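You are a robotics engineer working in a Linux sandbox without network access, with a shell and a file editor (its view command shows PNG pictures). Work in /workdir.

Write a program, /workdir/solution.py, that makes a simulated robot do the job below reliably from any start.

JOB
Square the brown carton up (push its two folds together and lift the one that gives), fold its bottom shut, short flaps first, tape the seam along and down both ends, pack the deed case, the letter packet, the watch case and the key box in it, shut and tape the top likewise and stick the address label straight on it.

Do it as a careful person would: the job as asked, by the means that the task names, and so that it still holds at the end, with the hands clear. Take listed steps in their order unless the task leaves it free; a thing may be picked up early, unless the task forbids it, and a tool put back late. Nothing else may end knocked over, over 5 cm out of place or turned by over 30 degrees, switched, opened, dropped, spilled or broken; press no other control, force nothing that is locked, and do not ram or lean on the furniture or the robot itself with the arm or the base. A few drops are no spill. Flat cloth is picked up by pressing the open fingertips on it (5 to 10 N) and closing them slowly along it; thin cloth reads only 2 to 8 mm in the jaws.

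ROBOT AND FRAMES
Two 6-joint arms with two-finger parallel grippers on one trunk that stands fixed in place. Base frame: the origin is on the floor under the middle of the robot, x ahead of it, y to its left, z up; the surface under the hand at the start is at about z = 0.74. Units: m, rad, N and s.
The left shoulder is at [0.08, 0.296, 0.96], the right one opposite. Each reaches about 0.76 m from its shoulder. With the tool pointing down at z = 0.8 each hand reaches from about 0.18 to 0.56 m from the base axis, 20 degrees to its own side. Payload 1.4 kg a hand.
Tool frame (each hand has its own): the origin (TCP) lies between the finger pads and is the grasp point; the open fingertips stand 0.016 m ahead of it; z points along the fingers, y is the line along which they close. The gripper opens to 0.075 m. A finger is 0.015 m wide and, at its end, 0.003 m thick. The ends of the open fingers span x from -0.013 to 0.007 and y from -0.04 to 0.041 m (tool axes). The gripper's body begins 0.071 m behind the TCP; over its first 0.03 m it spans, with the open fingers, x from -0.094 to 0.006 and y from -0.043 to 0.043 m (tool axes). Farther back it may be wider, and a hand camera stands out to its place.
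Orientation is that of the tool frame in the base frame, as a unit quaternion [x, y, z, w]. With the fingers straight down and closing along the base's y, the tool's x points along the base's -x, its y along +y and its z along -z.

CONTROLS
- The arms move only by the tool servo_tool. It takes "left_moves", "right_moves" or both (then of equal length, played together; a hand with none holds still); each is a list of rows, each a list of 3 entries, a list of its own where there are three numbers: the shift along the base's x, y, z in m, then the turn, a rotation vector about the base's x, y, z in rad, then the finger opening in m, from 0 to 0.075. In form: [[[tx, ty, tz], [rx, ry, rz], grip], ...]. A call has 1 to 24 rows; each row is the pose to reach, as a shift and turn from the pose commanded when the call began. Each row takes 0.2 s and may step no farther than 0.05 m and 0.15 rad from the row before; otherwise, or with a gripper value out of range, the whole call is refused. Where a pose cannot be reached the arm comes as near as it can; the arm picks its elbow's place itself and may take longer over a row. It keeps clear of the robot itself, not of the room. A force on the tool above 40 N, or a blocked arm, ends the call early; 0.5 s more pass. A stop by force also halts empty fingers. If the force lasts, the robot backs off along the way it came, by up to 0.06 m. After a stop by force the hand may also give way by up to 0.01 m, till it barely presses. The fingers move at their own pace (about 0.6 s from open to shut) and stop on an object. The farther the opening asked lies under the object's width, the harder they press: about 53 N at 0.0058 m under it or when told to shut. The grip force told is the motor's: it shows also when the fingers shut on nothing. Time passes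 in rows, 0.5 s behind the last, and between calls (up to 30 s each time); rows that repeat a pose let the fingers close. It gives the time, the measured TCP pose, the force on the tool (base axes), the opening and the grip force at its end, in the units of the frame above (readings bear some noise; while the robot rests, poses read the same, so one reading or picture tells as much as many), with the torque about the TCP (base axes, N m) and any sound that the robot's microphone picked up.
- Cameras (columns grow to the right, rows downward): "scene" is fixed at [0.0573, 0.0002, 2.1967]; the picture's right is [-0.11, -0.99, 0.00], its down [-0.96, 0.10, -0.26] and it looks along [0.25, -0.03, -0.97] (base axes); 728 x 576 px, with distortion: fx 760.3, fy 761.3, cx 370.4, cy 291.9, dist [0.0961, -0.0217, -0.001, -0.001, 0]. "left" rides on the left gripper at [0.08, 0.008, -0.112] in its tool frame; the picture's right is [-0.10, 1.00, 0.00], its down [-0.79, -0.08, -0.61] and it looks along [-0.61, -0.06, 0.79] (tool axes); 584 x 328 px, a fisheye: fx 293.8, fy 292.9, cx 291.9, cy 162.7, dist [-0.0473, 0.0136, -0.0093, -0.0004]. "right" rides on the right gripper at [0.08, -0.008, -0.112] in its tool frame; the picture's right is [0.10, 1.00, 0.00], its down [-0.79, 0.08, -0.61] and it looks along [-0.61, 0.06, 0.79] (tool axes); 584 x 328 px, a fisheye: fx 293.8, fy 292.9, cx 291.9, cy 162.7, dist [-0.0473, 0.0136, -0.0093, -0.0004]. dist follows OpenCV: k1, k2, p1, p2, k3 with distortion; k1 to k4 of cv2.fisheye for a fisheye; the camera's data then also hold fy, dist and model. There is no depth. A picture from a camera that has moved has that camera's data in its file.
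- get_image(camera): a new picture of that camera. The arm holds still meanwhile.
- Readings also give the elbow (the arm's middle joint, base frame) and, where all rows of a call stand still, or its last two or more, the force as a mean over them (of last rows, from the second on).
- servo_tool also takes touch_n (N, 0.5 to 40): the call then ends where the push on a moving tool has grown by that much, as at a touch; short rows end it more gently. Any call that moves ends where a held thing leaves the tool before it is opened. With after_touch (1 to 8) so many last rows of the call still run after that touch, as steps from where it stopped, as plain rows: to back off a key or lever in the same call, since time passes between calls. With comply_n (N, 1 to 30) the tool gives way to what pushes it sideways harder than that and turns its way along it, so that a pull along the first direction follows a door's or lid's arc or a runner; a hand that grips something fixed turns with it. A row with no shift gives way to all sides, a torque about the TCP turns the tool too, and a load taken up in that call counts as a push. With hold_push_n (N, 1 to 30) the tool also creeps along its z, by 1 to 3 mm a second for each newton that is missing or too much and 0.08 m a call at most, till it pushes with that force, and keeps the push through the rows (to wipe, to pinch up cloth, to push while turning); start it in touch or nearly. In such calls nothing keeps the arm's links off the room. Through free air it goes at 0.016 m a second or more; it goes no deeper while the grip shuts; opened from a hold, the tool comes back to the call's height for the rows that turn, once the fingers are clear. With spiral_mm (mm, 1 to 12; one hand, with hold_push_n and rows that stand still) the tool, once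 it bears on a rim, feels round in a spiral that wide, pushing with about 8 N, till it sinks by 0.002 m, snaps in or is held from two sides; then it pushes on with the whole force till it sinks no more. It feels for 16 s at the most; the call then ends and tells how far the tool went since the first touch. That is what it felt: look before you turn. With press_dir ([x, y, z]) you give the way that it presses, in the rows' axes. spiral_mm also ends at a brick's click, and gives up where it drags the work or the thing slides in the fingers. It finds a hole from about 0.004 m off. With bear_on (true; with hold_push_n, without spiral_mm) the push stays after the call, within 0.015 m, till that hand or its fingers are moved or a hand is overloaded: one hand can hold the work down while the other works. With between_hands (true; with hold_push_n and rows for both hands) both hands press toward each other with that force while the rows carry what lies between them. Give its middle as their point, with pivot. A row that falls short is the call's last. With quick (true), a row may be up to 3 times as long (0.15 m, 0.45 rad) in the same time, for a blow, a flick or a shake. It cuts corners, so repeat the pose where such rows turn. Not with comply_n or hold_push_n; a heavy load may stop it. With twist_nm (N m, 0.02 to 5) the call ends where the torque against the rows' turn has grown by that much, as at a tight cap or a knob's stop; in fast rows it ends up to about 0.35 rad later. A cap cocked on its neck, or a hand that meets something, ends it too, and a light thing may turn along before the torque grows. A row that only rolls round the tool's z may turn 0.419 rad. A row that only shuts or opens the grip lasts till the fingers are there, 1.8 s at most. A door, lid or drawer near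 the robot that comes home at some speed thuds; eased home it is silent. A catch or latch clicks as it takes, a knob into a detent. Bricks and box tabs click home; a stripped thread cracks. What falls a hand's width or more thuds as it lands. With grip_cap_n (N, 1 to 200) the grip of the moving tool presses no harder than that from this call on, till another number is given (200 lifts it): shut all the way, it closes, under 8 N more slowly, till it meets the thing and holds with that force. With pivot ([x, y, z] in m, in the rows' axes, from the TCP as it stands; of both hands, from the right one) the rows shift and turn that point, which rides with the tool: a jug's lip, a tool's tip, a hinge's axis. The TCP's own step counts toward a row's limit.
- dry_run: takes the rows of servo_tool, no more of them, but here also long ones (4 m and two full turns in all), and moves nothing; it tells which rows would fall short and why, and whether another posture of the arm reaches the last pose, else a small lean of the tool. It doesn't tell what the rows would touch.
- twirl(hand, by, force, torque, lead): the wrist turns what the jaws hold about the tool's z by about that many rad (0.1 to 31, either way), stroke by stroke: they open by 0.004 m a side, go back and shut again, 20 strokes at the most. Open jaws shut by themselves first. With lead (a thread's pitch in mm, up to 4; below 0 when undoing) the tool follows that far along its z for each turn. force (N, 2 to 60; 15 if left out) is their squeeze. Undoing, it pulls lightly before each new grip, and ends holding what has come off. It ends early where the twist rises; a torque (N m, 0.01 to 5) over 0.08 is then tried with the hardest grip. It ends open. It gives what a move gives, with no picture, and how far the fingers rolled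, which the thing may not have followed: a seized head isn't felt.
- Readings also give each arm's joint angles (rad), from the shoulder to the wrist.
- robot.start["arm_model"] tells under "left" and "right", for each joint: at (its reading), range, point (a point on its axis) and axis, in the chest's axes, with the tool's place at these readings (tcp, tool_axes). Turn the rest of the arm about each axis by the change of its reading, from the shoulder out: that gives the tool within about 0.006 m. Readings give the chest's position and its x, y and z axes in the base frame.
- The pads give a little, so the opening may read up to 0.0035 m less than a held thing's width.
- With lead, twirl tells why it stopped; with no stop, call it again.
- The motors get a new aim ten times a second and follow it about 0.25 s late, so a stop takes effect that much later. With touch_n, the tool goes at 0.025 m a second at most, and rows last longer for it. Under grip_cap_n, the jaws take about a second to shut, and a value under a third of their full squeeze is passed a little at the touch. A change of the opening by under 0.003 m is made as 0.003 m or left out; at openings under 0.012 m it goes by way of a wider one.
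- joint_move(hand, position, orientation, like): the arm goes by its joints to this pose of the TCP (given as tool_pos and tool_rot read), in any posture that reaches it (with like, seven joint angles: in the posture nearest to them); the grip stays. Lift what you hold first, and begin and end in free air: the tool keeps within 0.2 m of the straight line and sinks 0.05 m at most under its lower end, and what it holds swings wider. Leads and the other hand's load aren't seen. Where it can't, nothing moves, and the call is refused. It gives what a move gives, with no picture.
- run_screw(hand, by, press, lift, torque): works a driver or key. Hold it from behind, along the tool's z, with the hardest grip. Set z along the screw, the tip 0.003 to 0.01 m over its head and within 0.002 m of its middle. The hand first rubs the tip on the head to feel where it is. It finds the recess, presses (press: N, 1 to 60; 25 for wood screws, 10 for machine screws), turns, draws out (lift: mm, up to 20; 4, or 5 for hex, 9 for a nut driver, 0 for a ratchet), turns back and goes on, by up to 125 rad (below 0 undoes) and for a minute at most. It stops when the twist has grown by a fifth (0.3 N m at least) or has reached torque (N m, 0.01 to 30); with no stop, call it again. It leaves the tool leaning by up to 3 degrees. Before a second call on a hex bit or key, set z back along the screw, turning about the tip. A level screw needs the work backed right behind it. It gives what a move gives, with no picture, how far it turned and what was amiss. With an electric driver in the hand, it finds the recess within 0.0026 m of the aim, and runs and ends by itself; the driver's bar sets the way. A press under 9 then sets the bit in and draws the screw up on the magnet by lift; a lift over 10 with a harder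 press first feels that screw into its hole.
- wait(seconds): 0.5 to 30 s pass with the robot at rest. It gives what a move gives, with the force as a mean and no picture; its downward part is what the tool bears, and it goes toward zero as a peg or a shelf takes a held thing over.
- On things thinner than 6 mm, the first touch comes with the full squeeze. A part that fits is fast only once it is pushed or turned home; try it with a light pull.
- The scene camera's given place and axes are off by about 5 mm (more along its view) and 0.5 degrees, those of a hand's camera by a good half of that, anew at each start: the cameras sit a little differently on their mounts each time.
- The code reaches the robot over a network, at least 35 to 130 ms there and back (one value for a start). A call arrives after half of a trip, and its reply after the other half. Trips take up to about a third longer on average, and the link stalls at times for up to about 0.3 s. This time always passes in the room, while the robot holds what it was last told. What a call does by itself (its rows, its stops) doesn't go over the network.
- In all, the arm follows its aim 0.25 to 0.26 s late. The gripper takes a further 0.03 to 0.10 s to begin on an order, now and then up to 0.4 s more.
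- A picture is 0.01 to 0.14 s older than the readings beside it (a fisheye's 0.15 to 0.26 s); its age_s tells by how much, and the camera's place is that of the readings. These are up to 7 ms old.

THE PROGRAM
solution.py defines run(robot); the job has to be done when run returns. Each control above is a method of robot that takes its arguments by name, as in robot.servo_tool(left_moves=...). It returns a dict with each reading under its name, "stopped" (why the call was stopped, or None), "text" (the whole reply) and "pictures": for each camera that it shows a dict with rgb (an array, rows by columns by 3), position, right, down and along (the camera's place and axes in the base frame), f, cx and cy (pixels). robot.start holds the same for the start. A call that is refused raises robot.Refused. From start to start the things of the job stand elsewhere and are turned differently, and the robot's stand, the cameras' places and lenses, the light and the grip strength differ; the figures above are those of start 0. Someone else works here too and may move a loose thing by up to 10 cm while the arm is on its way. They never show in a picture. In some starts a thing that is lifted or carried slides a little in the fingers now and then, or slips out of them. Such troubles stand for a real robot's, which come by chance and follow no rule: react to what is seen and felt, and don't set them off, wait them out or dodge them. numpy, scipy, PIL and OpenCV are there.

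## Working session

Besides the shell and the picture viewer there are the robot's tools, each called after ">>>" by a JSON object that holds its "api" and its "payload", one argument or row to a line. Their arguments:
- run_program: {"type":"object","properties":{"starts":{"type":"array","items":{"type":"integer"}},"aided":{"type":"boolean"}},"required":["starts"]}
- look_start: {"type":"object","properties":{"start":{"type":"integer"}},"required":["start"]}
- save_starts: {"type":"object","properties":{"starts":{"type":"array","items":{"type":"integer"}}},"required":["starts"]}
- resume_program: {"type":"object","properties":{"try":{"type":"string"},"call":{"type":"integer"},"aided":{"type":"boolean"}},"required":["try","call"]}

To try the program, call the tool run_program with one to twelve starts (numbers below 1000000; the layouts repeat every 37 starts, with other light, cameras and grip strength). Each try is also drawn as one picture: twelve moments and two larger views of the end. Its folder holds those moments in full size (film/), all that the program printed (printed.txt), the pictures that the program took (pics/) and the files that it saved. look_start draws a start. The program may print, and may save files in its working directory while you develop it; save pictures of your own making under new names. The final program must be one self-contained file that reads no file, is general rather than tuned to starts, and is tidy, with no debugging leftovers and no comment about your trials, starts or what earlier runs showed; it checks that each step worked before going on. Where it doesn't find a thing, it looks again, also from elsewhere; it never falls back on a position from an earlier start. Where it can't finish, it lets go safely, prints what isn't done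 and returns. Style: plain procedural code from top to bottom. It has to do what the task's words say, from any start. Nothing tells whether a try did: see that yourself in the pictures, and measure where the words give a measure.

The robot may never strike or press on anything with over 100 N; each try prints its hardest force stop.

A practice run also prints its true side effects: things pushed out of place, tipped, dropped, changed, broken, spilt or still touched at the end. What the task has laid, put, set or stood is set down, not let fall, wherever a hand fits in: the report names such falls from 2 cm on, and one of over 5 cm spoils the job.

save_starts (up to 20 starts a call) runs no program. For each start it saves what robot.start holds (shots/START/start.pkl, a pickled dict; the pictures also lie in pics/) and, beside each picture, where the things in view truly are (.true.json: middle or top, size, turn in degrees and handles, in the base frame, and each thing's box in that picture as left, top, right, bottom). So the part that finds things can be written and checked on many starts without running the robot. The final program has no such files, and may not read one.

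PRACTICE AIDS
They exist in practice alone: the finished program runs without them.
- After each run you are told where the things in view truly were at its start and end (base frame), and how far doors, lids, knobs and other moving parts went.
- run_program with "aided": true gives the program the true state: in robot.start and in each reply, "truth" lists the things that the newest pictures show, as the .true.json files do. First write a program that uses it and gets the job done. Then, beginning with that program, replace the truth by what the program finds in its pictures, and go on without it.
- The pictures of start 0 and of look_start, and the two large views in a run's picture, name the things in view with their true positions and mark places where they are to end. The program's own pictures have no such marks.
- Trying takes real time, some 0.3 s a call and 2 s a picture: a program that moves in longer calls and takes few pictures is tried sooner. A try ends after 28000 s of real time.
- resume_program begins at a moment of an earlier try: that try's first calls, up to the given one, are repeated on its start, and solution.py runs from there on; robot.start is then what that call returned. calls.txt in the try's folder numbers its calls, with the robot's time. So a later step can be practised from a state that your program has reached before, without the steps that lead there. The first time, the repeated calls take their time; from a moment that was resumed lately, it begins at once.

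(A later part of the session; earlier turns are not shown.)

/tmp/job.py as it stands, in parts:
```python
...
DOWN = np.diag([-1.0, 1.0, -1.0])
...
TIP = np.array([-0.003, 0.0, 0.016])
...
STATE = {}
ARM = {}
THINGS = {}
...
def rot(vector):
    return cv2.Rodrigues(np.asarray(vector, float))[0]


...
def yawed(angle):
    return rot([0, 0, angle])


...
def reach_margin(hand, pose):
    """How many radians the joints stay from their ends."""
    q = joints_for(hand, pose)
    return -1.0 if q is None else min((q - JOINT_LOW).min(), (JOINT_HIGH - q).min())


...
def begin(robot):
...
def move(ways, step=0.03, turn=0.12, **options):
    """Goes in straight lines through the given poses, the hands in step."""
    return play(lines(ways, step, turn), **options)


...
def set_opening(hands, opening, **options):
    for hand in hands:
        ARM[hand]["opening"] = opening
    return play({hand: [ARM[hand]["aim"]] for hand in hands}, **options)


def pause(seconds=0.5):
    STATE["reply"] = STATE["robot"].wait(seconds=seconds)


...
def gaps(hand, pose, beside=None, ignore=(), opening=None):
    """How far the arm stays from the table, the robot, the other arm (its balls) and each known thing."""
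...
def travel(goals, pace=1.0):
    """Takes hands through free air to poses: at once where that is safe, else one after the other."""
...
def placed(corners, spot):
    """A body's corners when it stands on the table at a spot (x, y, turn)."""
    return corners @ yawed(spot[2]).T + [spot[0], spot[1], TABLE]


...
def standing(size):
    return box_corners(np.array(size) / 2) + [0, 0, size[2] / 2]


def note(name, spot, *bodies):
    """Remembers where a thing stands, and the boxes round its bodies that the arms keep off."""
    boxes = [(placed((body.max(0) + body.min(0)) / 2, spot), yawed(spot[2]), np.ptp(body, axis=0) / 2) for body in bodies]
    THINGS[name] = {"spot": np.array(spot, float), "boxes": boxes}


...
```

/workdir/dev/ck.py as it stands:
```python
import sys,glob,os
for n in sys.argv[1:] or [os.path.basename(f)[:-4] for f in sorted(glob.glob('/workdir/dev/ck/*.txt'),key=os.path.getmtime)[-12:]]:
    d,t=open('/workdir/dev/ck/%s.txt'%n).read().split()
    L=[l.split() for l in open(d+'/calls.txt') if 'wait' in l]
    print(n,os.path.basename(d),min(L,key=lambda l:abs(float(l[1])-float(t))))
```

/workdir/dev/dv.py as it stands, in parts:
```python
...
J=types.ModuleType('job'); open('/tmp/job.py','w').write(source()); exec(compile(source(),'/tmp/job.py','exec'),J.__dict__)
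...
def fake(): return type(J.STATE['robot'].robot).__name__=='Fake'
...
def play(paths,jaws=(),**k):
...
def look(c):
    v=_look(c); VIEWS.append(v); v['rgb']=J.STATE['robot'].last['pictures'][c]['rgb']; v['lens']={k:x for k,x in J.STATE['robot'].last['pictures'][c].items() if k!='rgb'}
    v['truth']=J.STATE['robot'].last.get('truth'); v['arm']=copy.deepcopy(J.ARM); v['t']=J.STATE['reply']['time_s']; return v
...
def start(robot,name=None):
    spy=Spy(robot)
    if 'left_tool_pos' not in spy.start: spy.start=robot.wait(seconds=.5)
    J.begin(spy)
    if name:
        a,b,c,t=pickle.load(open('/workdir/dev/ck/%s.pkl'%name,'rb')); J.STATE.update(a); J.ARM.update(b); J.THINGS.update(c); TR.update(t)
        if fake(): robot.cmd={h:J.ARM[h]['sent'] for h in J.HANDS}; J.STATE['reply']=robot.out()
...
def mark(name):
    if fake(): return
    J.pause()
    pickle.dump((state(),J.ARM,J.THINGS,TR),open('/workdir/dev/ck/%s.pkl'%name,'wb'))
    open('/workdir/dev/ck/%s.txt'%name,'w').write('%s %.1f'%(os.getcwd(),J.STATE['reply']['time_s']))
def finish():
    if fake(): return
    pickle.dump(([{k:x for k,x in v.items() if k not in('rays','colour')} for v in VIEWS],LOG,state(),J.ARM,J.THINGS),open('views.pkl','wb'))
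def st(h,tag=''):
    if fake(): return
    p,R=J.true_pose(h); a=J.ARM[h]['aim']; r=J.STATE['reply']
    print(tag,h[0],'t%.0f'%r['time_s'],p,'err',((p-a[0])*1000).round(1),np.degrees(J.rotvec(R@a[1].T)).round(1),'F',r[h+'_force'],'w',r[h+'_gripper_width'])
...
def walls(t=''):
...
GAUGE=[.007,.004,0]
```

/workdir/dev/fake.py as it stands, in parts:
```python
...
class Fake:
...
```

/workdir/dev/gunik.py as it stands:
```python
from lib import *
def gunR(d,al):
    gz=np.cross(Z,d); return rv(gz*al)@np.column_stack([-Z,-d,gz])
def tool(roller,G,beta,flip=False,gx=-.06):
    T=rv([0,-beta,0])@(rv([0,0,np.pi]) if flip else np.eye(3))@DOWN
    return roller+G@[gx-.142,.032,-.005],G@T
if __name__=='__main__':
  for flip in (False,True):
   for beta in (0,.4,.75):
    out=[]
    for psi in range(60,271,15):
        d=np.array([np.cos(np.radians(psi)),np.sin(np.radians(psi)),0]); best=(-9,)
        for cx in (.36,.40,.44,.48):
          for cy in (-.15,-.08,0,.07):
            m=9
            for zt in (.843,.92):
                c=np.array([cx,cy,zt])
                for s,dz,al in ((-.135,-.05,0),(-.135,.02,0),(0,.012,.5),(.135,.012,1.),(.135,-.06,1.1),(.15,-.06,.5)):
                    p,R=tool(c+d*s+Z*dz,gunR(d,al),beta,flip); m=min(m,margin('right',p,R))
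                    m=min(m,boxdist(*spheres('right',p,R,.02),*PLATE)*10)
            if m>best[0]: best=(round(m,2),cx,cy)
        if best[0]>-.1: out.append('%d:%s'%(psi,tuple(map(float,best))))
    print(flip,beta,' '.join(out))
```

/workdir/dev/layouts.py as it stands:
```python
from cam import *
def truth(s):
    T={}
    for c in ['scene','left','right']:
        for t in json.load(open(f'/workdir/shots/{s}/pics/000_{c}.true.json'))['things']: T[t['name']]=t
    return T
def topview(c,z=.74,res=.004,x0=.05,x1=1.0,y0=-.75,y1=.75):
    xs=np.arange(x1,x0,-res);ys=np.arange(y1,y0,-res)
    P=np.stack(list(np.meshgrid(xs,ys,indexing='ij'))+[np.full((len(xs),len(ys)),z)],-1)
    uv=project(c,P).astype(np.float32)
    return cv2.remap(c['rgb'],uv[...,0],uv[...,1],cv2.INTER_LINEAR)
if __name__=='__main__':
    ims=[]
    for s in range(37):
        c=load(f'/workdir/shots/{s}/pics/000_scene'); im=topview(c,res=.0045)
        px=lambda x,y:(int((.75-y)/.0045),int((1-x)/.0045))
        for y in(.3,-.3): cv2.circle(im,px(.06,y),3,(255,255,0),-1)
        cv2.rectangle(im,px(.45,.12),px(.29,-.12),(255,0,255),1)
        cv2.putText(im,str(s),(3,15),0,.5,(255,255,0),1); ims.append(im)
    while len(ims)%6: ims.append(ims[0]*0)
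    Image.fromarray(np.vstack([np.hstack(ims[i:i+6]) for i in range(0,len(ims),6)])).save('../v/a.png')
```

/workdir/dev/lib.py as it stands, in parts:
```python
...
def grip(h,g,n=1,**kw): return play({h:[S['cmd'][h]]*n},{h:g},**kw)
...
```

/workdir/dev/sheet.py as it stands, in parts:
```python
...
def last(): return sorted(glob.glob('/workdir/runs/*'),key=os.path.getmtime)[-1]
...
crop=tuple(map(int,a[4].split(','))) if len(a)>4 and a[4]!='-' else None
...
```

>>> {"api": "resume_program", "payload": {
  "try": "054_start19",
  "call": 121,
  "aided": true
}}

```text
start 19: the program ran to its end; ended at 212 s after 23 calls; force stops 0; side effects: cp carton back bottom is still touched; cp carton front bottom is still touched; picture: runs/056_start19/film.png
truly, at the start (base frame, m): brown carton middle [0.45, 0.122, 0.742], turned -94.0 degrees; deed case middle [0.489, -0.445, 0.758], turned 113.0 degrees; brown carton inside top [0.405, 0.125, 0.823], turned -94.0 degrees; letter packet middle [0.308, 0.481, 0.752], turned 110.0 degrees; watch case middle [0.425, 0.538, 0.756], turned -101.0 degrees; key box middle [0.429, 0.348, 0.753], turned 77.0 degrees; address label middle [0.54, 0.38, 0.815], turned -90.0 degrees; brown carton back bottom flap middle [0.348, -0.031, 0.751], turned to 0.0 degrees (shut 90.0, open 0.0); brown carton front bottom flap middle [0.359, 0.128, 0.742], turned to 0.0 degrees (shut 90.0, open 0.0); brown carton back wall middle [0.439, -0.037, 0.751], turned to 178.0 degrees (shut 90.0, open 0.0); brown carton left bottom flap middle [0.365, 0.168, 0.748], turned to 0.0 degrees (shut 90.0, open 0.0); brown carton left wall middle [0.453, 0.162, 0.748], turned to 2.0 degrees (shut 90.0, open 0.0); label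 feeder middle [0.566, 0.38, 0.777], turned -90.0 degrees; brown carton back top flap middle [0.53, -0.043, 0.751], turned to 0.0 degrees (shut 90.0, open 0.0); brown carton left top flap middle [0.54, 0.157, 0.748], turned to 0.0 degrees (shut 90.0, open 0.0); brown carton front top flap middle [0.541, 0.116, 0.742], turned to 0.0 degrees (shut 90.0, open 0.0)
truly, at the end (base frame, m): brown carton middle [0.332, 0.003, 0.871], turned -96.0 degrees; deed case middle [0.489, -0.445, 0.758], turned 113.0 degrees; brown carton inside top [0.414, -0.006, 0.916], turned -96.0 degrees; letter packet middle [0.308, 0.481, 0.752], turned 110.0 degrees; watch case middle [0.425, 0.538, 0.756], turned -101.0 degrees; key box middle [0.429, 0.348, 0.753], turned 77.0 degrees; address label middle [0.54, 0.38, 0.815], turned -90.0 degrees; brown carton left bottom flap middle [0.423, 0.075, 0.918], turned to 90.0 degrees (shut 90.0, open 0.0); brown carton front bottom flap middle [0.373, -0.002, 0.922], turned to 90.3 degrees (shut 90.0, open 0.0); brown carton right bottom flap middle [0.405, -0.086, 0.918], turned to 90.0 degrees (shut 90.0, open 0.0); brown carton back bottom flap middle [0.455, -0.009, 0.922], turned to 90.3 degrees (shut 90.0, open 0.0); brown carton left wall middle [0.427, 0.116, 0.871], turned to 90.5 degrees (shut 90.0, open 0.0); brown carton right wall middle [0.401, -0.127, 0.871], turned to 90.5 degrees (shut 90.0, open 0.0); brown carton back wall middle [0.495, -0.013, 0.871], turned to 89.5 degrees (shut 90.0, open 0.0); brown carton left top flap middle [0.427, 0.116, 0.784], turned to 0.0 degrees (shut 90.0, open 0.0); brown carton front top flap middle [0.333, 0.003, 0.78], turned to 1.5 degrees (shut 90.0, open 0.0)
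truly, parts that move: brown carton back bottom flap turns from 90 (shut) to 0 (open) degrees: 0 at the start, -1.2 to 90.3 on the way, 90.3 at the end; brown carton front bottom flap turns from 90 (shut) to 0 (open) degrees: 0 at the start, 0 to 90.3 on the way, 90.3 at the end; brown carton back wall turns from 90 (shut) to 0 (open) degrees: 178 at the start, 87.7 to 178 on the way, 89.5 at the end; brown carton left bottom flap turns from 90 (shut) to 0 (open) degrees: 0 at the start, 0 to 97.6 on the way, 90 at the end; brown carton left wall turns from 90 (shut) to 0 (open) degrees: 2 at the start, 2 to 92.3 on the way, 90.5 at the end; brown carton back top flap turns from 90 (shut) to 0 (open) degrees: 0 at the start, -1 to 8.2 on the way, 6.5 at the end; brown carton left top flap turns from 90 (shut) to 0 (open) degrees: 0 at the start, 0 to 0 on the way, 0 at the end; brown carton front top flap turns from 90 (shut) to 0 (open) degrees: 0 at the start, -0.9 to 6.9 on the way, 1.5 at the end
off t178 [0.6, 0.0, -1.1] [0.0, -6.8, 15.0] a [92.3] l[0.406, 0.119, 0.878] r[0.392, -0.124, 0.871] lb 94 rb 93 bb 36 ft 6
near t188 [-2.5, 4.4, 12.1] [2.1, -2.7, 13.2] a [92.3] l[0.418, 0.12, 0.879] r[0.399, -0.123, 0.871] lb 90 rb 94 fb 90 bb 39 bt 4
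out t192 [-0.6, 0.3, 7.0] [-0.3, 0.4, -0.1] a [91.4] l[0.42, 0.118, 0.871] r[0.395, -0.125, 0.871] lb 90 rb 90 fb 90 bb 16 ft 1
far t199 [0.5, -0.1, 5.7] [1.2, -0.2, 12.3] a [90.5] l[0.419, 0.117, 0.871] r[0.393, -0.126, 0.871] lb 90 rb 90 fb 90 bb 90 ft 2
 r t199 [ 0.421 -0.042  0.936] err [1.4 4.  5. ] [ 1.8 -0.5  0.7] F [1.2, -0.2, 12.3] w 0.0
 l t199 [0.349 0.029 0.921] err [7.1 1.7 0.7] [ 0.6 -2.4  0.4] F [0.5, -0.1, 5.7] w 0.075
astride t208 [-0.5, 0.0, 11.3] [0.5, -0.4, 9.2] a [90.5] l[0.428, 0.116, 0.871] r[0.402, -0.127, 0.871] lb 90 rb 90 fb 90 bb 90 bt 6
alone t211 [-0.1, -0.3, 17.0] [-0.9, 0.0, -0.6] a [90.5] l[0.427, 0.116, 0.871] r[0.401, -0.127, 0.871] lb 90 rb 90 fb 90 bb 90 ft 2
 l t211 [0.399 0.043 0.933] err [-3.4 -1.9  1.5] [-0.8  1.1 -0. ] F [-0.1, -0.3, 17.0] w 0.0501
```

```bash
cd /workdir; ls v | head -50; cat > dev/src/g_tape.py <<'E'


# ---------------------------------------------------------------- the tape gun
# Its axes as it lies on the table: x from the handle to the nose, z up; the origin is under its middle.

ROLLER = np.array([0.142, -0.049, 0.034])
GUN_BALLS = np.array([(x, -0.017, 0.029, 0.019) for x in (-0.14, -0.11, -0.08)]
                     + [(0.033 + 0.03 * np.cos(a), 0.007 + 0.03 * np.sin(a), 0.031, 0.03) for a in np.arange(6) * 1.047]
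                     + [(0.095, -0.03, 0.031, 0.028), (0.128, -0.036, 0.031, 0.028)])


def gun_grip(flipped, slant, along):
    """The tool's pose on the handle, in the gun's axes."""
    return np.array([along, -0.017, 0.029]), rot([0, -slant, 0]) @ yawed(np.pi * flipped) @ DOWN


def on_gun(place, axes, grip, push=(0, 0, 0)):
    return place + axes @ grip[0], axes @ grip[1], np.asarray(push, float)


def at_gun(spot, grip, above=0.0):
    return on_gun(placed(above * Z, spot), yawed(spot[2]), grip)


def carry_gun(grip, share=1.0):
    """Tells the right arm what it holds."""
    def seen(points):
        return (points - grip[0]) @ grip[1]

    ARM["right"].update({"weight": [(seen(np.array([0.022, 0.004, 0.032])), -4.5 * share * Z)], "point": seen(ROLLER),
                         "held balls": np.column_stack([seen(GUN_BALLS[:, :3]), GUN_BALLS[:, 3]])})


def carry_nothing(hand):
    ARM[hand].update({"weight": [], "point": TIP, "held balls": np.zeros((0, 4))})
E
cat > /tmp/s.py <<'E'
import sys; sys.path.insert(0,'/workdir/dev')
from dv import *
import fake as F
J.begin(F.Fake(19))
R='right'
for beta in (0,.45,.7):
  print('beta',beta)
  for gx,gy in ((.28,-.3),(.36,-.3),(.44,-.3),(.52,-.3),(.3,-.45),(.4,-.45),(.48,-.45),(.3,-.58),(.4,-.58)):
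    out=[]
    for yaw in range(-180,180,15):
        G=J.yawed(rad(yaw)); g=J.gun_grip(1,beta,-.036); p=np.array([gx,gy,.769])
        m=J.reach_margin(R,(p,G@g[1])); n=J.reach_margin(R,(p,G@J.DOWN))
        if m>.08: out.append('%d%s'%(yaw,'*' if n>.08 else ''))
    print(gx,gy,' '.join(out))
E
python /tmp/s.py; cd dev; python gunik.py
```

```text
a.png
b.png
beta 0
0.28 -0.3 -180 -165 -150 -135 -120* -105* -90* -75* -60* 60* 75* 90* 105* 120* 135 150 165
0.36 -0.3 -180 -165 -150 -135 -120* -105* -90* -75* -60* 60* 75* 90* 105* 120* 135 150 165
0.44 -0.3 -180 -165 -150 -135 -120 -105* -90* -75* 75* 90* 105* 120 135 150 165
0.52 -0.3 -180 -165 -150 -135 -120 -105* -90* -75* 75* 90* 105* 120 135 150 165
0.3 -0.45 -180 -165 -150* -135* -120* -105* 30* 45* 60* 75* 90 105 120 135 150 165
0.4 -0.45 -180 -165 -150 -135* -120* -105* -90* 45* 60* 75* 90* 105 120 135 150 165
0.48 -0.45 -180 -165 -150 -135* -120* -105* -90* 45* 60* 75* 90* 105 120 135 150 165
0.3 -0.58 -180 -165* -150* -135* -120* 15* 30* 45* 60* 75 90 105 120 135 150 165
0.4 -0.58 -180 -165 -150* -135* -120* -105* 30* 45* 60* 75* 90 105 120 135 150 165
beta 0.45
0.28 -0.3 -180 -165 -150 -135 -120* -105* -90* -75* -60* -45* 45* 60* 75* 90* 105* 120* 135 150 165
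0.36 -0.3 -180 -165 -150 -135 -120* -105* -90* -75* -60* 60* 75* 90* 105* 120* 135 150 165
0.44 -0.3 -150 -135 -120 -105* -90* -75* -60* 60* 75* 90* 105* 120 135 150
0.52 -0.3 -105* -90* -75* -60* 60* 75* 90* 105*
0.3 -0.45 -180 -165 -150* -135* -120* -105* -90* 30* 45* 60* 75* 90 105 120 135 150 165
0.4 -0.45 -180 -165 -150 -135* -120* -105* -90* 30* 45* 60* 75* 90* 105 120 135
0.48 -0.45 -135* -120* -105* -90* -75* 45* 60* 75* 90*
0.3 -0.58 -180 -165* -150* -135* -120* -105* 15* 30* 45* 60* 75 90 105 150 165
0.4 -0.58 -150* -135* -120* -105* 30* 45* 60* 75*
beta 0.7
0.28 -0.3 -180 -165 -150 -135 -120* -105* -90* -75* -60* -45* 45* 60* 75* 90* 105* 120* 135 150 165
0.36 -0.3 -150 -135 -120* -105* -90* -75* -60* 60* 75* 90* 105* 120* 135 150
0.44 -0.3 -120 -105* -90* -75* -60* 60* 75* 90* 105* 120
0.52 -0.3 -90* -75* -60* 60* 75* 90*
0.3 -0.45 -180 -165 -150* -135* -120* -105* -90* 15* 30* 45* 60* 75* 90 105 120 135 150 165
0.4 -0.45 -135* -120* -105* -90* -75* 30* 45* 60* 75* 90*
0.48 -0.45 -120* -105* -90* -75* 45* 60* 75*
0.3 -0.58 -165* -150* -135* -120* -105* 15* 30* 45* 60*
0.4 -0.58 -135* -120* -105* 15* 30* 45* 60*
False 0 
False 0.4 
False 0.75 
True 0 75:(0.03, 0.4, -0.15) 90:(0.4, 0.48, -0.15) 105:(0.06, 0.48, -0.08)
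True 0.4 105:(0.29, 0.48, -0.15) 120:(0.23, 0.48, -0.15)
True 0.75 120:(-0.02, 0.44, -0.15) 135:(-0.06, 0.4, -0.15)
```

```bash
cd /workdir; python dev/ck.py | tail -2; cat >> dev/dv.py <<'E'

def gun_spot():
    t=TR['red tape gun']; return np.array([t['centre'][0]-GAUGE[0],t['centre'][1]-GAUGE[1],rad(t['yaw'])])
def gun(tag='',cams=('scene',)):
    for c in cams:
        J.look(c)
        if fake(): return
        for t in J.STATE['robot'].last.get('truth') or []:
            if 'tape' in t['name'] or 'gun' in t['name']: print(tag,c,{k:v for k,v in t.items() if k not in('box',)})
def P(*a,**k): assert J.play(*a,**k)
def M(*a,**k): assert J.move(*a,**k)
R,L='right','left'
E
cat > solution.py <<'E'
import sys; sys.path.insert(0,'/workdir/dev')
from dv import *
def run(robot):
    start(robot,'shut19')
    try:
        J.note('carton',[.407,-.01,-.1],J.standing([.17,.25,.185]))
        J.travel({R:(np.array([.36,-.33,.90]),J.DOWN)}); J.set_opening([R],.06); J.pause(); gun('a',[R]); print(J.STATE['table edge'])
        s=gun_spot() if not fake() else np.array([.45,-.3,.2]); J.THINGS.pop('gun',None)
        g=J.gun_grip(0,0,-.045)
        M({R:[J.at_gun(s,g,.06),J.at_gun(s,g)]},.02); J.set_opening([R],0); st(R); J.carry_gun(g)
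        s2=np.array([.30,-.39,rad(65)])
        M({R:[J.at_gun(s,g,.06),J.at_gun(s2,g,.06),J.at_gun(s2,g,.01)]},.02); M({R:[J.at_gun(s2,g,0)]},.004); J.carry_nothing(R); P({R:[J.ARM[R]['aim']]}); J.set_opening([R],.06)
        M({R:[J.at_gun(s2,g,.12)]}); J.pause(); gun('b',[R]); s2=gun_spot() if not fake() else s2; mark('staged19')
        g=J.gun_grip(1,.45,-.036)
        J.travel({R:J.at_gun(s2,g,.1)}); M({R:[J.at_gun(s2,g)]},.02); J.set_opening([R],0); st(R); gun('c',[R]); J.carry_gun(g)
        M({R:[J.at_gun(s2,g,.15)]},.02); J.pause(); gun('d',[R]); mark('gun19')
    except (J.Trouble,AssertionError) as e: print(e); walls('end')
    finally: finish()
E
python dev/fake.py 19
```

```text
far19 056_start19 ['134', '200.3', 's', 'wait']
shut19 056_start19 ['144', '212.0', 's', 'wait']
0.23436081567060954
time 26.700000000000003
```

>>> {"api": "resume_program", "payload": {
  "try": "056_start19",
  "call": 144,
  "aided": true
}}

```text
start 19: the program ran to its end; ended at 245 s after 22 calls; force stops 0; side effects: cp carton back bottom is still touched; cp carton front bottom is still touched; cp gun is still touched; picture: runs/057_start19/film.png
truly, at the start (base frame, m): brown carton middle [0.45, 0.122, 0.742], turned -94.0 degrees; deed case middle [0.489, -0.445, 0.758], turned 113.0 degrees; brown carton inside top [0.405, 0.125, 0.823], turned -94.0 degrees; letter packet middle [0.308, 0.481, 0.752], turned 110.0 degrees; watch case middle [0.425, 0.538, 0.756], turned -101.0 degrees; key box middle [0.429, 0.348, 0.753], turned 77.0 degrees; address label middle [0.54, 0.38, 0.815], turned -90.0 degrees; brown carton back bottom flap middle [0.348, -0.031, 0.751], turned to 0.0 degrees (shut 90.0, open 0.0); brown carton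 front bottom flap middle [0.359, 0.128, 0.742], turned to 0.0 degrees (shut 90.0, open 0.0); brown carton back wall middle [0.439, -0.037, 0.751], turned to 178.0 degrees (shut 90.0, open 0.0); brown carton left bottom flap middle [0.365, 0.168, 0.748], turned to 0.0 degrees (shut 90.0, open 0.0); brown carton left wall middle [0.453, 0.162, 0.748], turned to 2.0 degrees (shut 90.0, open 0.0); label feeder middle [0.566, 0.38, 0.777], turned -90.0 degrees; brown carton back top flap middle [0.53, -0.043, 0.751], turned to 0.0 degrees (shut 90.0, open 0.0); brown carton left top flap middle [0.54, 0.157, 0.748], turned to 0.0 degrees (shut 90.0, open 0.0); brown carton front top flap middle [0.541, 0.116, 0.742], turned to 0.0 degrees (shut 90.0, open 0.0)
truly, at the end (base frame, m): brown carton middle [0.332, 0.003, 0.871], turned -96.0 degrees; deed case middle [0.489, -0.445, 0.758], turned 113.0 degrees; brown carton inside top [0.413, -0.006, 0.916], turned -96.0 degrees; letter packet middle [0.308, 0.481, 0.752], turned 110.0 degrees; watch case middle [0.425, 0.538, 0.756], turned -101.0 degrees; key box middle [0.429, 0.348, 0.753], turned 77.0 degrees; address label middle [0.54, 0.38, 0.815], turned -90.0 degrees; brown carton front bottom flap middle [0.373, -0.002, 0.922], turned to 90.3 degrees (shut 90.0, open 0.0); red tape gun middle [0.322, -0.376, 0.919], turned 65.0 degrees; brown carton back bottom flap middle [0.455, -0.009, 0.922], turned to 90.3 degrees (shut 90.0, open 0.0); brown carton right bottom flap middle [0.405, -0.086, 0.918], turned to 90.0 degrees (shut 90.0, open 0.0); brown carton left top flap middle [0.427, 0.116, 0.784], turned to 0.0 degrees (shut 90.0, open 0.0); brown carton front top flap middle [0.333, 0.003, 0.78], turned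 to 1.6 degrees (shut 90.0, open 0.0); brown carton right wall middle [0.401, -0.126, 0.871], turned to 90.4 degrees (shut 90.0, open 0.0); brown carton right top flap middle [0.4, -0.126, 0.784], turned to -0.0 degrees (shut 90.0, open 0.0); label feeder middle [0.566, 0.38, 0.777], turned -90.0 degrees
truly, parts that move: brown carton back bottom flap turns from 90 (shut) to 0 (open) degrees: 0 at the start, 0 to 90.3 on the way, 90.3 at the end; brown carton front bottom flap turns from 90 (shut) to 0 (open) degrees: 0 at the start, 0 to 90.3 on the way, 90.3 at the end; brown carton back wall turns from 90 (shut) to 0 (open) degrees: 178 at the start, 87.7 to 178 on the way, 89.5 at the end; brown carton left bottom flap turns from 90 (shut) to 0 (open) degrees: 0 at the start, 0 to 97.6 on the way, 90 at the end; brown carton left wall turns from 90 (shut) to 0 (open) degrees: 2 at the start, 2 to 92.3 on the way, 90.4 at the end; brown carton back top flap turns from 90 (shut) to 0 (open) degrees: 0 at the start, -1 to 8.2 on the way, 5.8 at the end; brown carton left top flap turns from 90 (shut) to 0 (open) degrees: 0 at the start, 0 to 0 on the way, 0 at the end; brown carton front top flap turns from 90 (shut) to 0 (open) degrees: 0 at the start, -0.9 to 6.9 on the way, 1.6 at the end
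a right {'name': 'red tape gun', 'centre': [0.452, -0.313, 0.769], 'size': [0.307, 0.125, 0.058], 'yaw': 4.0, 'tilt': 0, 'foot_top_z': [0.74, 0.798], 'handles': [[0.36, -0.338, 0.769]]}
0.23436081567060954
 r t221 [ 0.396 -0.336  0.773] err [-5.7  0.7  3.7] [ 0.5  1.3 -0.4] F [1.0, -0.2, 9.2] w 0.0217
b right {'name': 'red tape gun', 'centre': [0.318, -0.374, 0.769], 'size': [0.307, 0.125, 0.058], 'yaw': 65.0, 'tilt': 0, 'foot_top_z': [0.74, 0.798], 'handles': [[0.294, -0.466, 0.769]]}
 r t240 [ 0.31  -0.418  0.769] err [-1.1  0.2 -0.1] [0.  0.4 0.6] F [-1.4, 2.0, 2.5] w 0.0217
c right {'name': 'red tape gun', 'centre': [0.322, -0.376, 0.77], 'size': [0.307, 0.125, 0.058], 'yaw': 66.0, 'tilt': 1, 'foot_top_z': [0.738, 0.802], 'handles': [[0.3, -0.468, 0.768]]}
d right {'name': 'red tape gun', 'centre': [0.322, -0.376, 0.919], 'size': [0.307, 0.125, 0.058], 'yaw': 65.0, 'tilt': 1, 'foot_top_z': [0.886, 0.952], 'handles': [[0.299, -0.469, 0.917]]}
```

```bash
cd /workdir; python dev/sheet.py last right 2 1.3; python dev/ck.py | tail -2
```

```text
/workdir/runs/057_start19 4 (1518, 852)
staged19 057_start19 ['158', '231.7', 's', 'wait']
gun19 057_start19 ['166', '244.8', 's', 'wait']
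```

View /workdir/v/a.png

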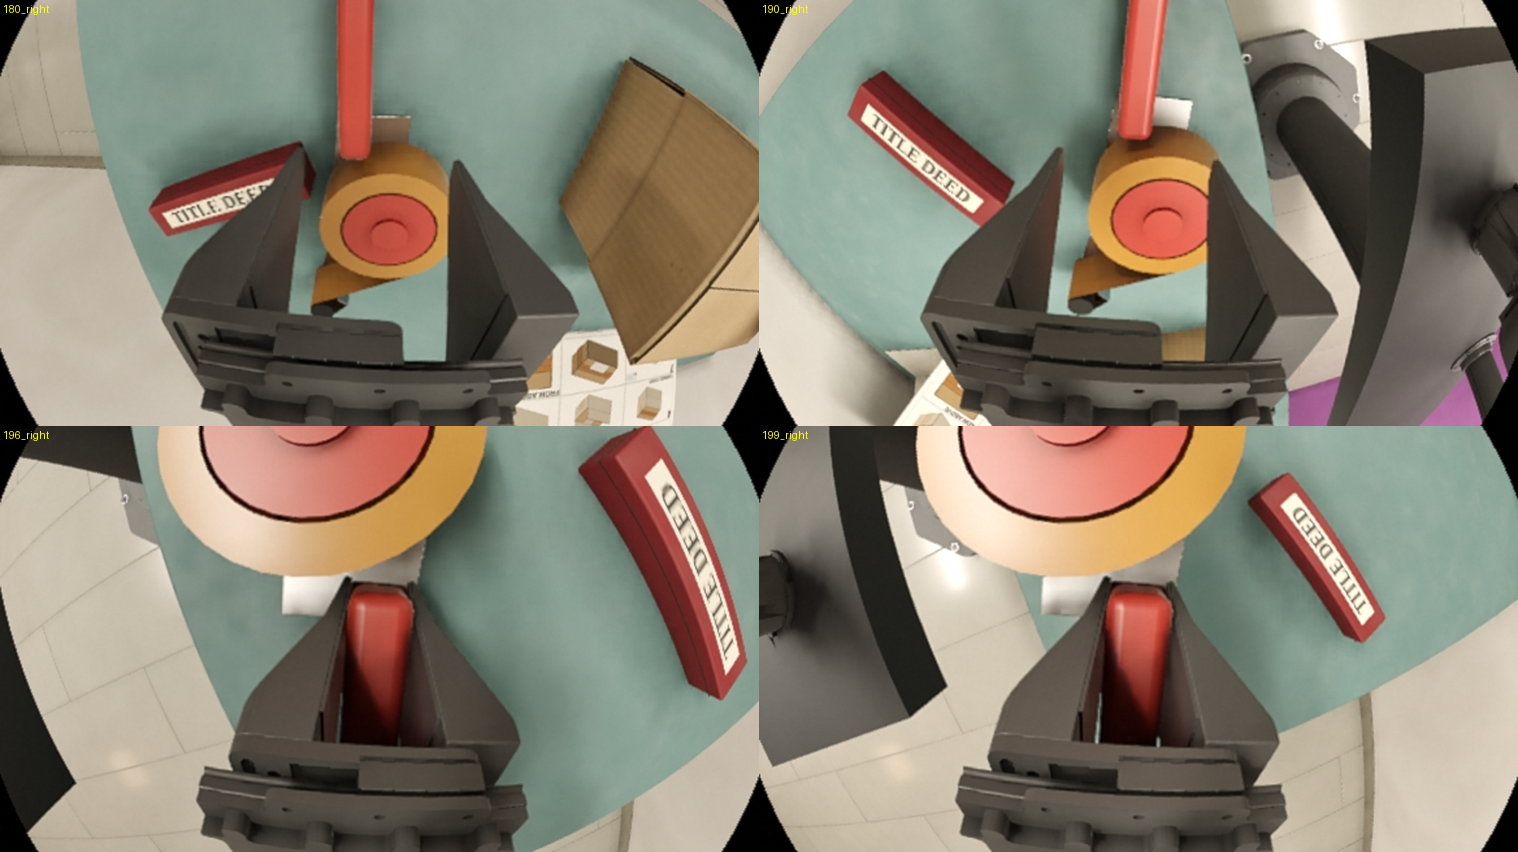

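```bash
cd /workdir; cat >> dev/src/g_tape.py <<'E'


def rolling(rim, grip, along, above, lean, push=(0, 0, 0), across=0.0):
    """The tool pose that has the roller's middle at a place over the seam, the handle leaning to the left."""
    axes = rim[1] @ rot([-lean, 0, 0]) @ np.column_stack([-Z, -Y, -X])
    return on_gun(rim[0] + rim[1] @ [across, along, above] - axes @ ROLLER, axes, grip, rim[1] @ push)
E
cat > /tmp/s.py <<'E'
import sys; sys.path.insert(0,'/workdir/dev')
from dv import *
import fake as F
J.begin(F.Fake(19))
for beta in (.0,.25,.45):
 g=J.gun_grip(1,beta,-.036); J.carry_gun(g)
 for cx,cy in ((.407,-.01),(.45,-.01),(.45,-.08),(.49,-.05),(.49,-.12)):
  for yaw in (-6,5,15,25):
    rim=(np.array([cx,cy,.924]),J.yawed(rad(yaw))); out=[]; pl=1
    for s,dz,al in ((-.135,-.05,0),(-.135,.01,0),(-.12,.012,.5),(0,.012,.5),(.12,.012,.5),(.135,.012,1.1),(.135,-.05,1.1),(.135,-.05,1.6),(.19,.012,0)):
        p=J.rolling(rim,g,s,dz,al); out.append(J.reach_margin(R,p)); pl=min(pl,J.gaps(R,p)[1])
    if min(out[:7])>-.1: print(beta,cx,cy,yaw,np.round(out,2),round(pl,3))
E
python /tmp/s.py
```

```text
0.0 0.407 -0.01 15 [0.5  0.68 0.77 0.71 0.54 0.42 0.42 0.16 0.59] -0.042
0.0 0.407 -0.01 25 [0.6  0.77 0.76 0.92 0.69 0.53 0.53 0.46 0.75] -0.042
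0.0 0.45 -0.01 15 [ 0.63  0.81  0.88  0.81  0.62  0.49  0.49 -1.    0.68] -0.007
0.0 0.45 -0.01 25 [0.75 0.92 0.88 0.99 0.78 0.61 0.61 0.46 0.85] -0.042
0.0 0.45 -0.08 5 [0.49 0.68 0.76 0.72 0.54 0.42 0.42 0.29 0.59] 0.005
0.0 0.45 -0.08 15 [0.59 0.77 0.74 0.92 0.69 0.53 0.53 0.46 0.76] -0.036
0.0 0.45 -0.08 25 [0.72 0.89 0.76 0.83 0.85 0.64 0.6  0.43 0.94] -0.042
0.0 0.49 -0.05 15 [0.75 0.91 0.92 0.96 0.74 0.58 0.58 0.46 0.8 ] -0.002
0.0 0.49 -0.05 25 [0.78 1.03 0.93 0.99 0.91 0.71 0.71 0.46 0.99] -0.042
0.0 0.49 -0.12 -6 [ 0.51  0.7   0.83  0.65  0.5   0.11  0.33 -1.    0.54] 0.093
0.0 0.49 -0.12 5 [0.61 0.79 0.81 0.87 0.66 0.52 0.52 0.46 0.72] 0.036
0.0 0.49 -0.12 15 [0.74 0.9  0.81 0.92 0.82 0.63 0.63 0.46 0.9 ] -0.005
0.0 0.49 -0.12 25 [0.78 0.99 0.84 0.84 0.99 0.75 0.54 0.33 0.97] -0.042
0.25 0.407 -0.01 25 [0.83 1.04 1.01 0.8  0.6  0.32 0.32 0.23 0.81] -0.046
0.25 0.45 -0.01 25 [0.98 1.18 1.13 0.9  0.68 0.39 0.39 0.29 0.9 ] -0.045
0.25 0.45 -0.08 15 [0.82 1.03 1.   0.81 0.6  0.31 0.31 0.23 0.81] -0.032
0.25 0.45 -0.08 25 [0.95 1.14 0.99 1.02 0.74 0.41 0.41 0.32 0.99] -0.045
0.25 0.49 -0.05 25 [1.11 1.21 1.17 1.04 0.79 0.47 0.47 0.38 1.03] -0.044
0.25 0.49 -0.12 5 [ 0.84  1.05  1.05  0.76  0.57  0.17  0.3  -1.    0.78] 0.101
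0.25 0.49 -0.12 15 [0.96 1.17 1.05 0.96 0.72 0.41 0.41 0.32 0.95] 0.001
0.25 0.49 -0.12 25 [1.03 1.03 1.06 1.09 0.88 0.52 0.52 0.42 1.14] -0.045
0.45 0.45 -0.08 25 [1.18 1.16 1.22 0.94 0.71 0.29 0.29 0.12 1.05] -0.05
0.45 0.49 -0.05 25 [1.25 1.1  1.24 0.96 0.7  0.15 0.33 0.18 0.9 ] -0.042
0.45 0.49 -0.12 15 [1.2  1.17 1.18 0.9  0.69 0.15 0.28 0.12 1.  ] 0.002
0.45 0.49 -0.12 25 [1.09 1.09 1.29 1.08 0.82 0.37 0.37 0.21 1.14] -0.044
```

```bash
cd /workdir; cat > /tmp/s.py <<'E'
import sys; sys.path.insert(0,'/workdir/dev')
from dv import *
import fake as F
J.begin(F.Fake(19))
for h,spots,yaws in ((R,((.407,-.01),(.45,-.08)),(-6,5,15)),(L,((.42,0),(.46,0),(.42,.08),(.46,.08),(.5,.1)),(-30,-15,0))):
 for beta in (.45,):
  g=J.gun_grip(1,beta,-.036); J.carry_gun(g)
  for cx,cy in spots:
   for yaw in yaws:
    for zt in (.924,.847):
     rim=(np.array([cx,cy,zt]),J.yawed(rad(yaw))); out=[]; pl=[]
     for s,dz,al in ((-.135,-.05,0),(-.135,.01,0),(0,.012,.5),(.12,.012,.5),(.135,.012,1.1),(.135,-.05,1.1),(.135,-.05,1.6),(.19,.012,0)):
        p=J.rolling(rim,g,s,dz,al); out.append(J.reach_margin(h,p)); pl.append(J.gaps(h,p)[1])
     print(h[0],cx,cy,yaw,np.round(out,1),round(min(pl),3),end='\n' if zt<.9 else ' | ')
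E
python /tmp/s.py
```

```text
r 0.407 -0.01 -6 [ 0.9  0.9 -1.  -1.  -1.  -1.  -1.  -1. ] 0.091 | r 0.407 -0.01 -6 [ 0.6  0.8  0.4 -1.  -1.  -1.  -1.  -1. ] 0.063
r 0.407 -0.01 5 [ 0.9  1.1  0.5 -1.  -1.  -1.  -1.  -1. ] 0.035 | r 0.407 -0.01 5 [ 0.6  0.8  0.5 -1.  -1.  -1.  -1.   0.6] 0.035
r 0.407 -0.01 15 [ 1.   1.2  0.6 -1.  -1.  -1.  -1.   0.6] -0.032 | r 0.407 -0.01 15 [ 0.7  0.9  0.6  0.5 -1.  -1.  -1.   0.8] -0.028
r 0.45 -0.08 -6 [ 0.9  1.1  0.5 -1.  -1.  -1.  -1.  -1. ] 0.134 | r 0.45 -0.08 -6 [ 0.6  0.8  0.5 -1.  -1.  -1.  -1.   0.6] 0.099
r 0.45 -0.08 5 [ 0.9  1.2  0.6 -1.  -1.  -1.  -1.   0.6] 0.078 | r 0.45 -0.08 5 [ 0.7  0.9  0.6  0.5 -1.  -1.  -1.   0.8] 0.078
r 0.45 -0.08 15 [ 1.   1.2  0.8  0.6 -1.  -1.  -1.   0.9] 0.009 | r 0.45 -0.08 15 [ 0.8  1.   0.8  0.6 -1.  -1.  -1.   0.9] 0.01
l 0.42 0 -30 [1.  0.9 1.2 0.9 0.4 0.4 0.3 1.2] 0.108 | l 0.42 0 -30 [1.  1.  1.  0.9 0.4 0.4 0.2 1.1] 0.038
l 0.42 0 -15 [0.8 0.4 1.2 1.2 0.6 0.6 0.  1.2] 0.117 | l 0.42 0 -15 [ 0.8  0.8  0.9  0.9  0.6  0.6 -0.1  1. ] 0.056
l 0.42 0 0 [-1.  -1.   1.1  1.   0.6  0.4 -0.4  1.1] 0.008 | l 0.42 0 0 [ 0.6  0.1  0.9  0.7  0.4  0.3 -0.6  0.9] 0.009
l 0.46 0 -30 [1.  0.8 1.2 0.9 0.5 0.5 0.3 1.1] 0.125 | l 0.46 0 -30 [1.  1.  1.2 0.9 0.5 0.5 0.3 1.3] 0.067
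l 0.46 0 -15 [0.7 0.2 1.3 1.2 0.6 0.6 0.2 1.2] 0.14 | l 0.46 0 -15 [0.8 0.8 1.  1.  0.6 0.6 0.  1.1] 0.089
l 0.46 0 0 [-1.  -1.   1.2  1.1  0.7  0.5 -0.2  1.1] 0.046 | l 0.46 0 0 [ 0.4 -1.   1.   0.8  0.5  0.4 -0.4  1. ] 0.047
l 0.42 0.08 -30 [1.1 1.1 1.  0.8 0.3 0.3 0.1 1.1] 0.108 | l 0.42 0.08 -30 [0.9 1.1 0.9 0.8 0.3 0.3 0.1 1.1] 0.038
l 0.42 0.08 -15 [0.8 0.8 1.1 1.  0.4 0.4 0.1 1.2] 0.118 | l 0.42 0.08 -15 [ 0.8  0.8  0.8  0.9  0.4  0.4 -0.   0.9] 0.056
l 0.42 0.08 0 [ 0.7  0.5  1.   1.   0.6  0.5 -0.2  1.1] 0.025 | l 0.42 0.08 0 [ 0.7  0.7  0.7  0.7  0.5  0.4 -0.4  0.8] 0.026
l 0.46 0.08 -30 [1.1 1.1 1.  0.8 0.3 0.3 0.2 1.1] 0.125 | l 0.46 0.08 -30 [1.  1.1 1.  0.8 0.3 0.3 0.2 1.1] 0.067
l 0.46 0.08 -15 [0.9 0.9 1.2 1.  0.5 0.5 0.3 1.2] 0.14 | l 0.46 0.08 -15 [0.9 0.9 0.9 1.  0.5 0.5 0.1 1. ] 0.089
l 0.46 0.08 0 [ 0.7  0.3  1.1  1.1  0.6  0.6 -0.1  1.2] 0.06 | l 0.46 0.08 0 [ 0.7  0.7  0.8  0.8  0.6  0.6 -0.3  0.9] 0.061
l 0.5 0.1 -30 [1.2 1.2 0.9 0.7 0.3 0.3 0.2 1. ] 0.121 | l 0.5 0.1 -30 [ 1.1  1.2  0.9  0.7  0.3  0.3 -1.   1.1] 0.101
l 0.5 0.1 -15 [1.  0.8 1.2 1.  0.5 0.5 0.3 1.2] 0.161 | l 0.5 0.1 -15 [1.  1.  1.1 1.  0.5 0.5 0.3 1.2] 0.125
l 0.5 0.1 0 [0.7 0.2 1.2 1.2 0.6 0.6 0.1 1.2] 0.101 | l 0.5 0.1 0 [ 0.8  0.8  1.   0.9  0.6  0.6 -0.1  1. ] 0.092
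```

```bash
cd /workdir; cat > solution.py <<'E'
import sys; sys.path.insert(0,'/workdir/dev')
from dv import *
def run(robot):
    start(robot,'gun19')
    try:
        rim=(np.array([.407,-.010,.9245]),J.yawed(rad(-6))); g=J.gun_grip(1,.45,-.036)
        G=lambda s,dz,al,F=(0,0,0):J.rolling(rim,g,s,dz,al,F)
        def br(poses):
            a=J.ARM[L]['aim']; return {R:poses,L:[(a[0],a[1],-20*Z-p[2]*[1,1,0]) for p in poses]}
        J.travel({R:G(-.16,-.04,.05)}); gun('before',['scene']); mark('wall19')
        M(br([G(-.135,-.04,.05),G(-.135,-.04,.05,3*Y),G(-.135,-.04,.05,6*Y)]),.005); J.pause(); st(R); walls('press'); gun('press')
        M(br([G(-.135,-.005,.05,6*Y)]),.004); st(R); walls('up'); gun('up')
        M(br([G(-.123-.012*np.cos(a),.012*np.sin(a),.05+.2*a,6*(Y*np.cos(a)-Z*np.sin(a))) for a in (0,.4,.8,1.2,1.57)]+[G(-.07,.012,.3,-6*Z)]),.005); st(R); walls('top'); gun('top',[L,R])
    except (J.Trouble,AssertionError) as e: print(e); walls('end')
    finally: finish()
E
python dev/fake.py 19
```

```text
time 17.5
```

>>> {"api": "resume_program", "payload": {
  "try": "057_start19",
  "call": 166,
  "aided": true
}}

```text
start 19: the program ran to its end; ended at 265 s after 16 calls; force stops 0; side effects: cp carton back bottom is still touched; cp carton front bottom is still touched; cp gun is still touched; picture: runs/058_start19/film.png
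truly, at the start (base frame, m): brown carton middle [0.45, 0.122, 0.742], turned -94.0 degrees; deed case middle [0.489, -0.445, 0.758], turned 113.0 degrees; brown carton inside top [0.405, 0.125, 0.823], turned -94.0 degrees; letter packet middle [0.308, 0.481, 0.752], turned 110.0 degrees; watch case middle [0.425, 0.538, 0.756], turned -101.0 degrees; key box middle [0.429, 0.348, 0.753], turned 77.0 degrees; address label middle [0.54, 0.38, 0.815], turned -90.0 degrees; brown carton back bottom flap middle [0.348, -0.031, 0.751], turned to 0.0 degrees (shut 90.0, open 0.0); brown carton front bottom flap middle [0.359, 0.128, 0.742], turned to 0.0 degrees (shut 90.0, open 0.0); brown carton back wall middle [0.439, -0.037, 0.751], turned to 178.0 degrees (shut 90.0, open 0.0); brown carton left bottom flap middle [0.365, 0.168, 0.748], turned to 0.0 degrees (shut 90.0, open 0.0); brown carton left wall middle [0.453, 0.162, 0.748], turned to 2.0 degrees (shut 90.0, open 0.0); label feeder middle [0.566, 0.38, 0.777], turned -90.0 degrees; brown carton back top flap middle [0.53, -0.043, 0.751], turned to 0.0 degrees (shut 90.0, open 0.0); brown carton left top flap middle [0.54, 0.157, 0.748], turned to 0.0 degrees (shut 90.0, open 0.0); brown carton front top flap middle [0.541, 0.116, 0.742], turned to 0.0 degrees (shut 90.0, open 0.0)
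truly, at the end (base frame, m): brown carton middle [0.332, 0.012, 0.871], turned -95.0 degrees; deed case middle [0.489, -0.445, 0.758], turned 113.0 degrees; brown carton inside top [0.414, 0.004, 0.916], turned -95.0 degrees; letter packet middle [0.308, 0.481, 0.752], turned 110.0 degrees; watch case middle [0.425, 0.538, 0.756], turned -101.0 degrees; key box middle [0.429, 0.348, 0.753], turned 77.0 degrees; address label middle [0.54, 0.38, 0.815], turned -90.0 degrees; brown carton front bottom flap middle [0.373, 0.008, 0.922], turned to 90.3 degrees (shut 90.0, open 0.0); brown carton left bottom flap middle [0.422, 0.086, 0.918], turned to 90.0 degrees (shut 90.0, open 0.0); red tape gun middle [0.406, -0.076, 1.086], turned -100.0 degrees; brown carton back bottom flap middle [0.455, 0.002, 0.922], turned to 90.3 degrees (shut 90.0, open 0.0); brown carton left wall middle [0.425, 0.126, 0.871], turned to 90.4 degrees (shut 90.0, open 0.0); brown carton back wall middle [0.495, -0.002, 0.871], turned to 89.6 degrees (shut 90.0, open 0.0); brown carton right wall middle [0.402, -0.116, 0.871], turned to 90.4 degrees (shut 90.0, open 0.0); brown carton front top flap middle [0.333, 0.012, 0.78], turned to 1.6 degrees (shut 90.0, open 0.0); leaflet middle [0.804, 0.05, 0.873], turned -90.0 degrees
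truly, parts that move: brown carton back bottom flap turns from 90 (shut) to 0 (open) degrees: 0 at the start, 0 to 90.3 on the way, 90.3 at the end; brown carton front bottom flap turns from 90 (shut) to 0 (open) degrees: 0 at the start, 0 to 90.3 on the way, 90.3 at the end; brown carton back wall turns from 90 (shut) to 0 (open) degrees: 178 at the start, 89.5 to 178 on the way, 89.6 at the end; brown carton left bottom flap turns from 90 (shut) to 0 (open) degrees: 0 at the start, 0 to 90 on the way, 90 at the end; brown carton left wall turns from 90 (shut) to 0 (open) degrees: 2 at the start, 2 to 90.5 on the way, 90.4 at the end; brown carton back top flap turns from 90 (shut) to 0 (open) degrees: 0 at the start, 0 to 0 on the way, 0 at the end; brown carton left top flap turns from 90 (shut) to 0 (open) degrees: 0 at the start, 0 to 0 on the way, 0 at the end; brown carton front top flap turns from 90 (shut) to 0 (open) degrees: 0 at the start, 0 to 1.6 on the way, 1.6 at the end
before scene {'name': 'red tape gun', 'centre': [0.398, -0.2, 1.033], 'size': [0.307, 0.125, 0.058], 'yaw': -117.0, 'tilt': 89, 'foot_top_z': [0.876, 1.189], 'handles': [[0.402, -0.179, 1.125]]}
   NOTE t254 heard: rip
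 r t256 [ 0.399 -0.164  1.068] err [3.1 4.1 3.8] [ 1.2 -1.1  0.4] F [-1.0, -5.6, -4.3] w 0.0217
press t256 [0.1, 0.0, 20.1] [-1.0, -5.6, -4.3] a [90.4] l[0.425, 0.125, 0.871] r[0.402, -0.118, 0.871] lb 90 rb 90 fb 90 bb 90 ft 2
press scene {'name': 'red tape gun', 'centre': [0.402, -0.176, 1.035], 'size': [0.307, 0.125, 0.058], 'yaw': -97.0, 'tilt': 90, 'foot_top_z': [0.879, 1.191], 'handles': [[0.404, -0.155, 1.128]]}
   NOTE t258 heard: rip
 r t258 [ 0.404 -0.141  1.113] err [ 8.9 26.7 14.2] [10.5 -3.3  2. ] F [-1.0, -1.1, -5.0] w 0.0217
up t258 [0.5, -0.3, 18.7] [-1.0, -1.1, -5.0] a [90.4] l[0.425, 0.126, 0.871] r[0.402, -0.116, 0.871] lb 90 rb 90 fb 90 bb 90 ft 2
up scene {'name': 'red tape gun', 'centre': [0.41, -0.143, 1.079], 'size': [0.307, 0.125, 0.058], 'yaw': 75.0, 'tilt': 92, 'foot_top_z': [0.917, 1.241], 'handles': [[0.407, -0.139, 1.174]]}
   NOTE t265 heard: rip
 r t265 [ 0.405 -0.06   1.112] err [-2.4 -1.3 -4.4] [-1.1  1.5  0.5] F [-0.1, -1.7, -1.1] w 0.0217
top t265 [0.6, -0.4, 22.5] [-0.1, -1.7, -1.1] a [90.4] l[0.425, 0.126, 0.871] r[0.402, -0.116, 0.871] lb 90 rb 90 fb 90 bb 90 ft 2
top left {'name': 'red tape gun', 'centre': [0.405, -0.076, 1.086], 'size': [0.307, 0.125, 0.058], 'yaw': -100.0, 'tilt': 88, 'foot_top_z': [0.92, 1.252], 'handles': [[0.412, -0.03, 1.169]]}
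top right {'name': 'red tape gun', 'centre': [0.405, -0.076, 1.086], 'size': [0.307, 0.125, 0.058], 'yaw': -100.0, 'tilt': 88, 'foot_top_z': [0.92, 1.252], 'handles': [[0.412, -0.03, 1.169]]}
```

```bash
cd /workdir; python dev/sheet.py last scene,left 3 2 300,160,540,380 0,2,4,5,6; python - <<'E'
from PIL import Image
import glob,os
r=sorted(glob.glob('/workdir/runs/*'),key=os.path.getmtime)[-1]
a=Image.open(r+'/film.png').crop((60,600,580,1000))
fs=sorted(glob.glob(r+'/pics/*.png'))
W=Image.new('RGB',(1440,850)); 
sc=[f for f in fs if 'scene' in f]
for i,f in enumerate([sc[0],sc[3],sc[-1]]): W.paste(Image.open(f).crop((300,160,540,380)).resize((480,440),Image.LANCZOS),(480*i,0))
W.paste(a,(0,440)); W.paste(Image.open([f for f in fs if 'left' in f][-1]).resize((730,410)),(540,440)); W.save('/workdir/v/a.png')
E
```

```text
/workdir/runs/058_start19 5 (3504, 1312)
```

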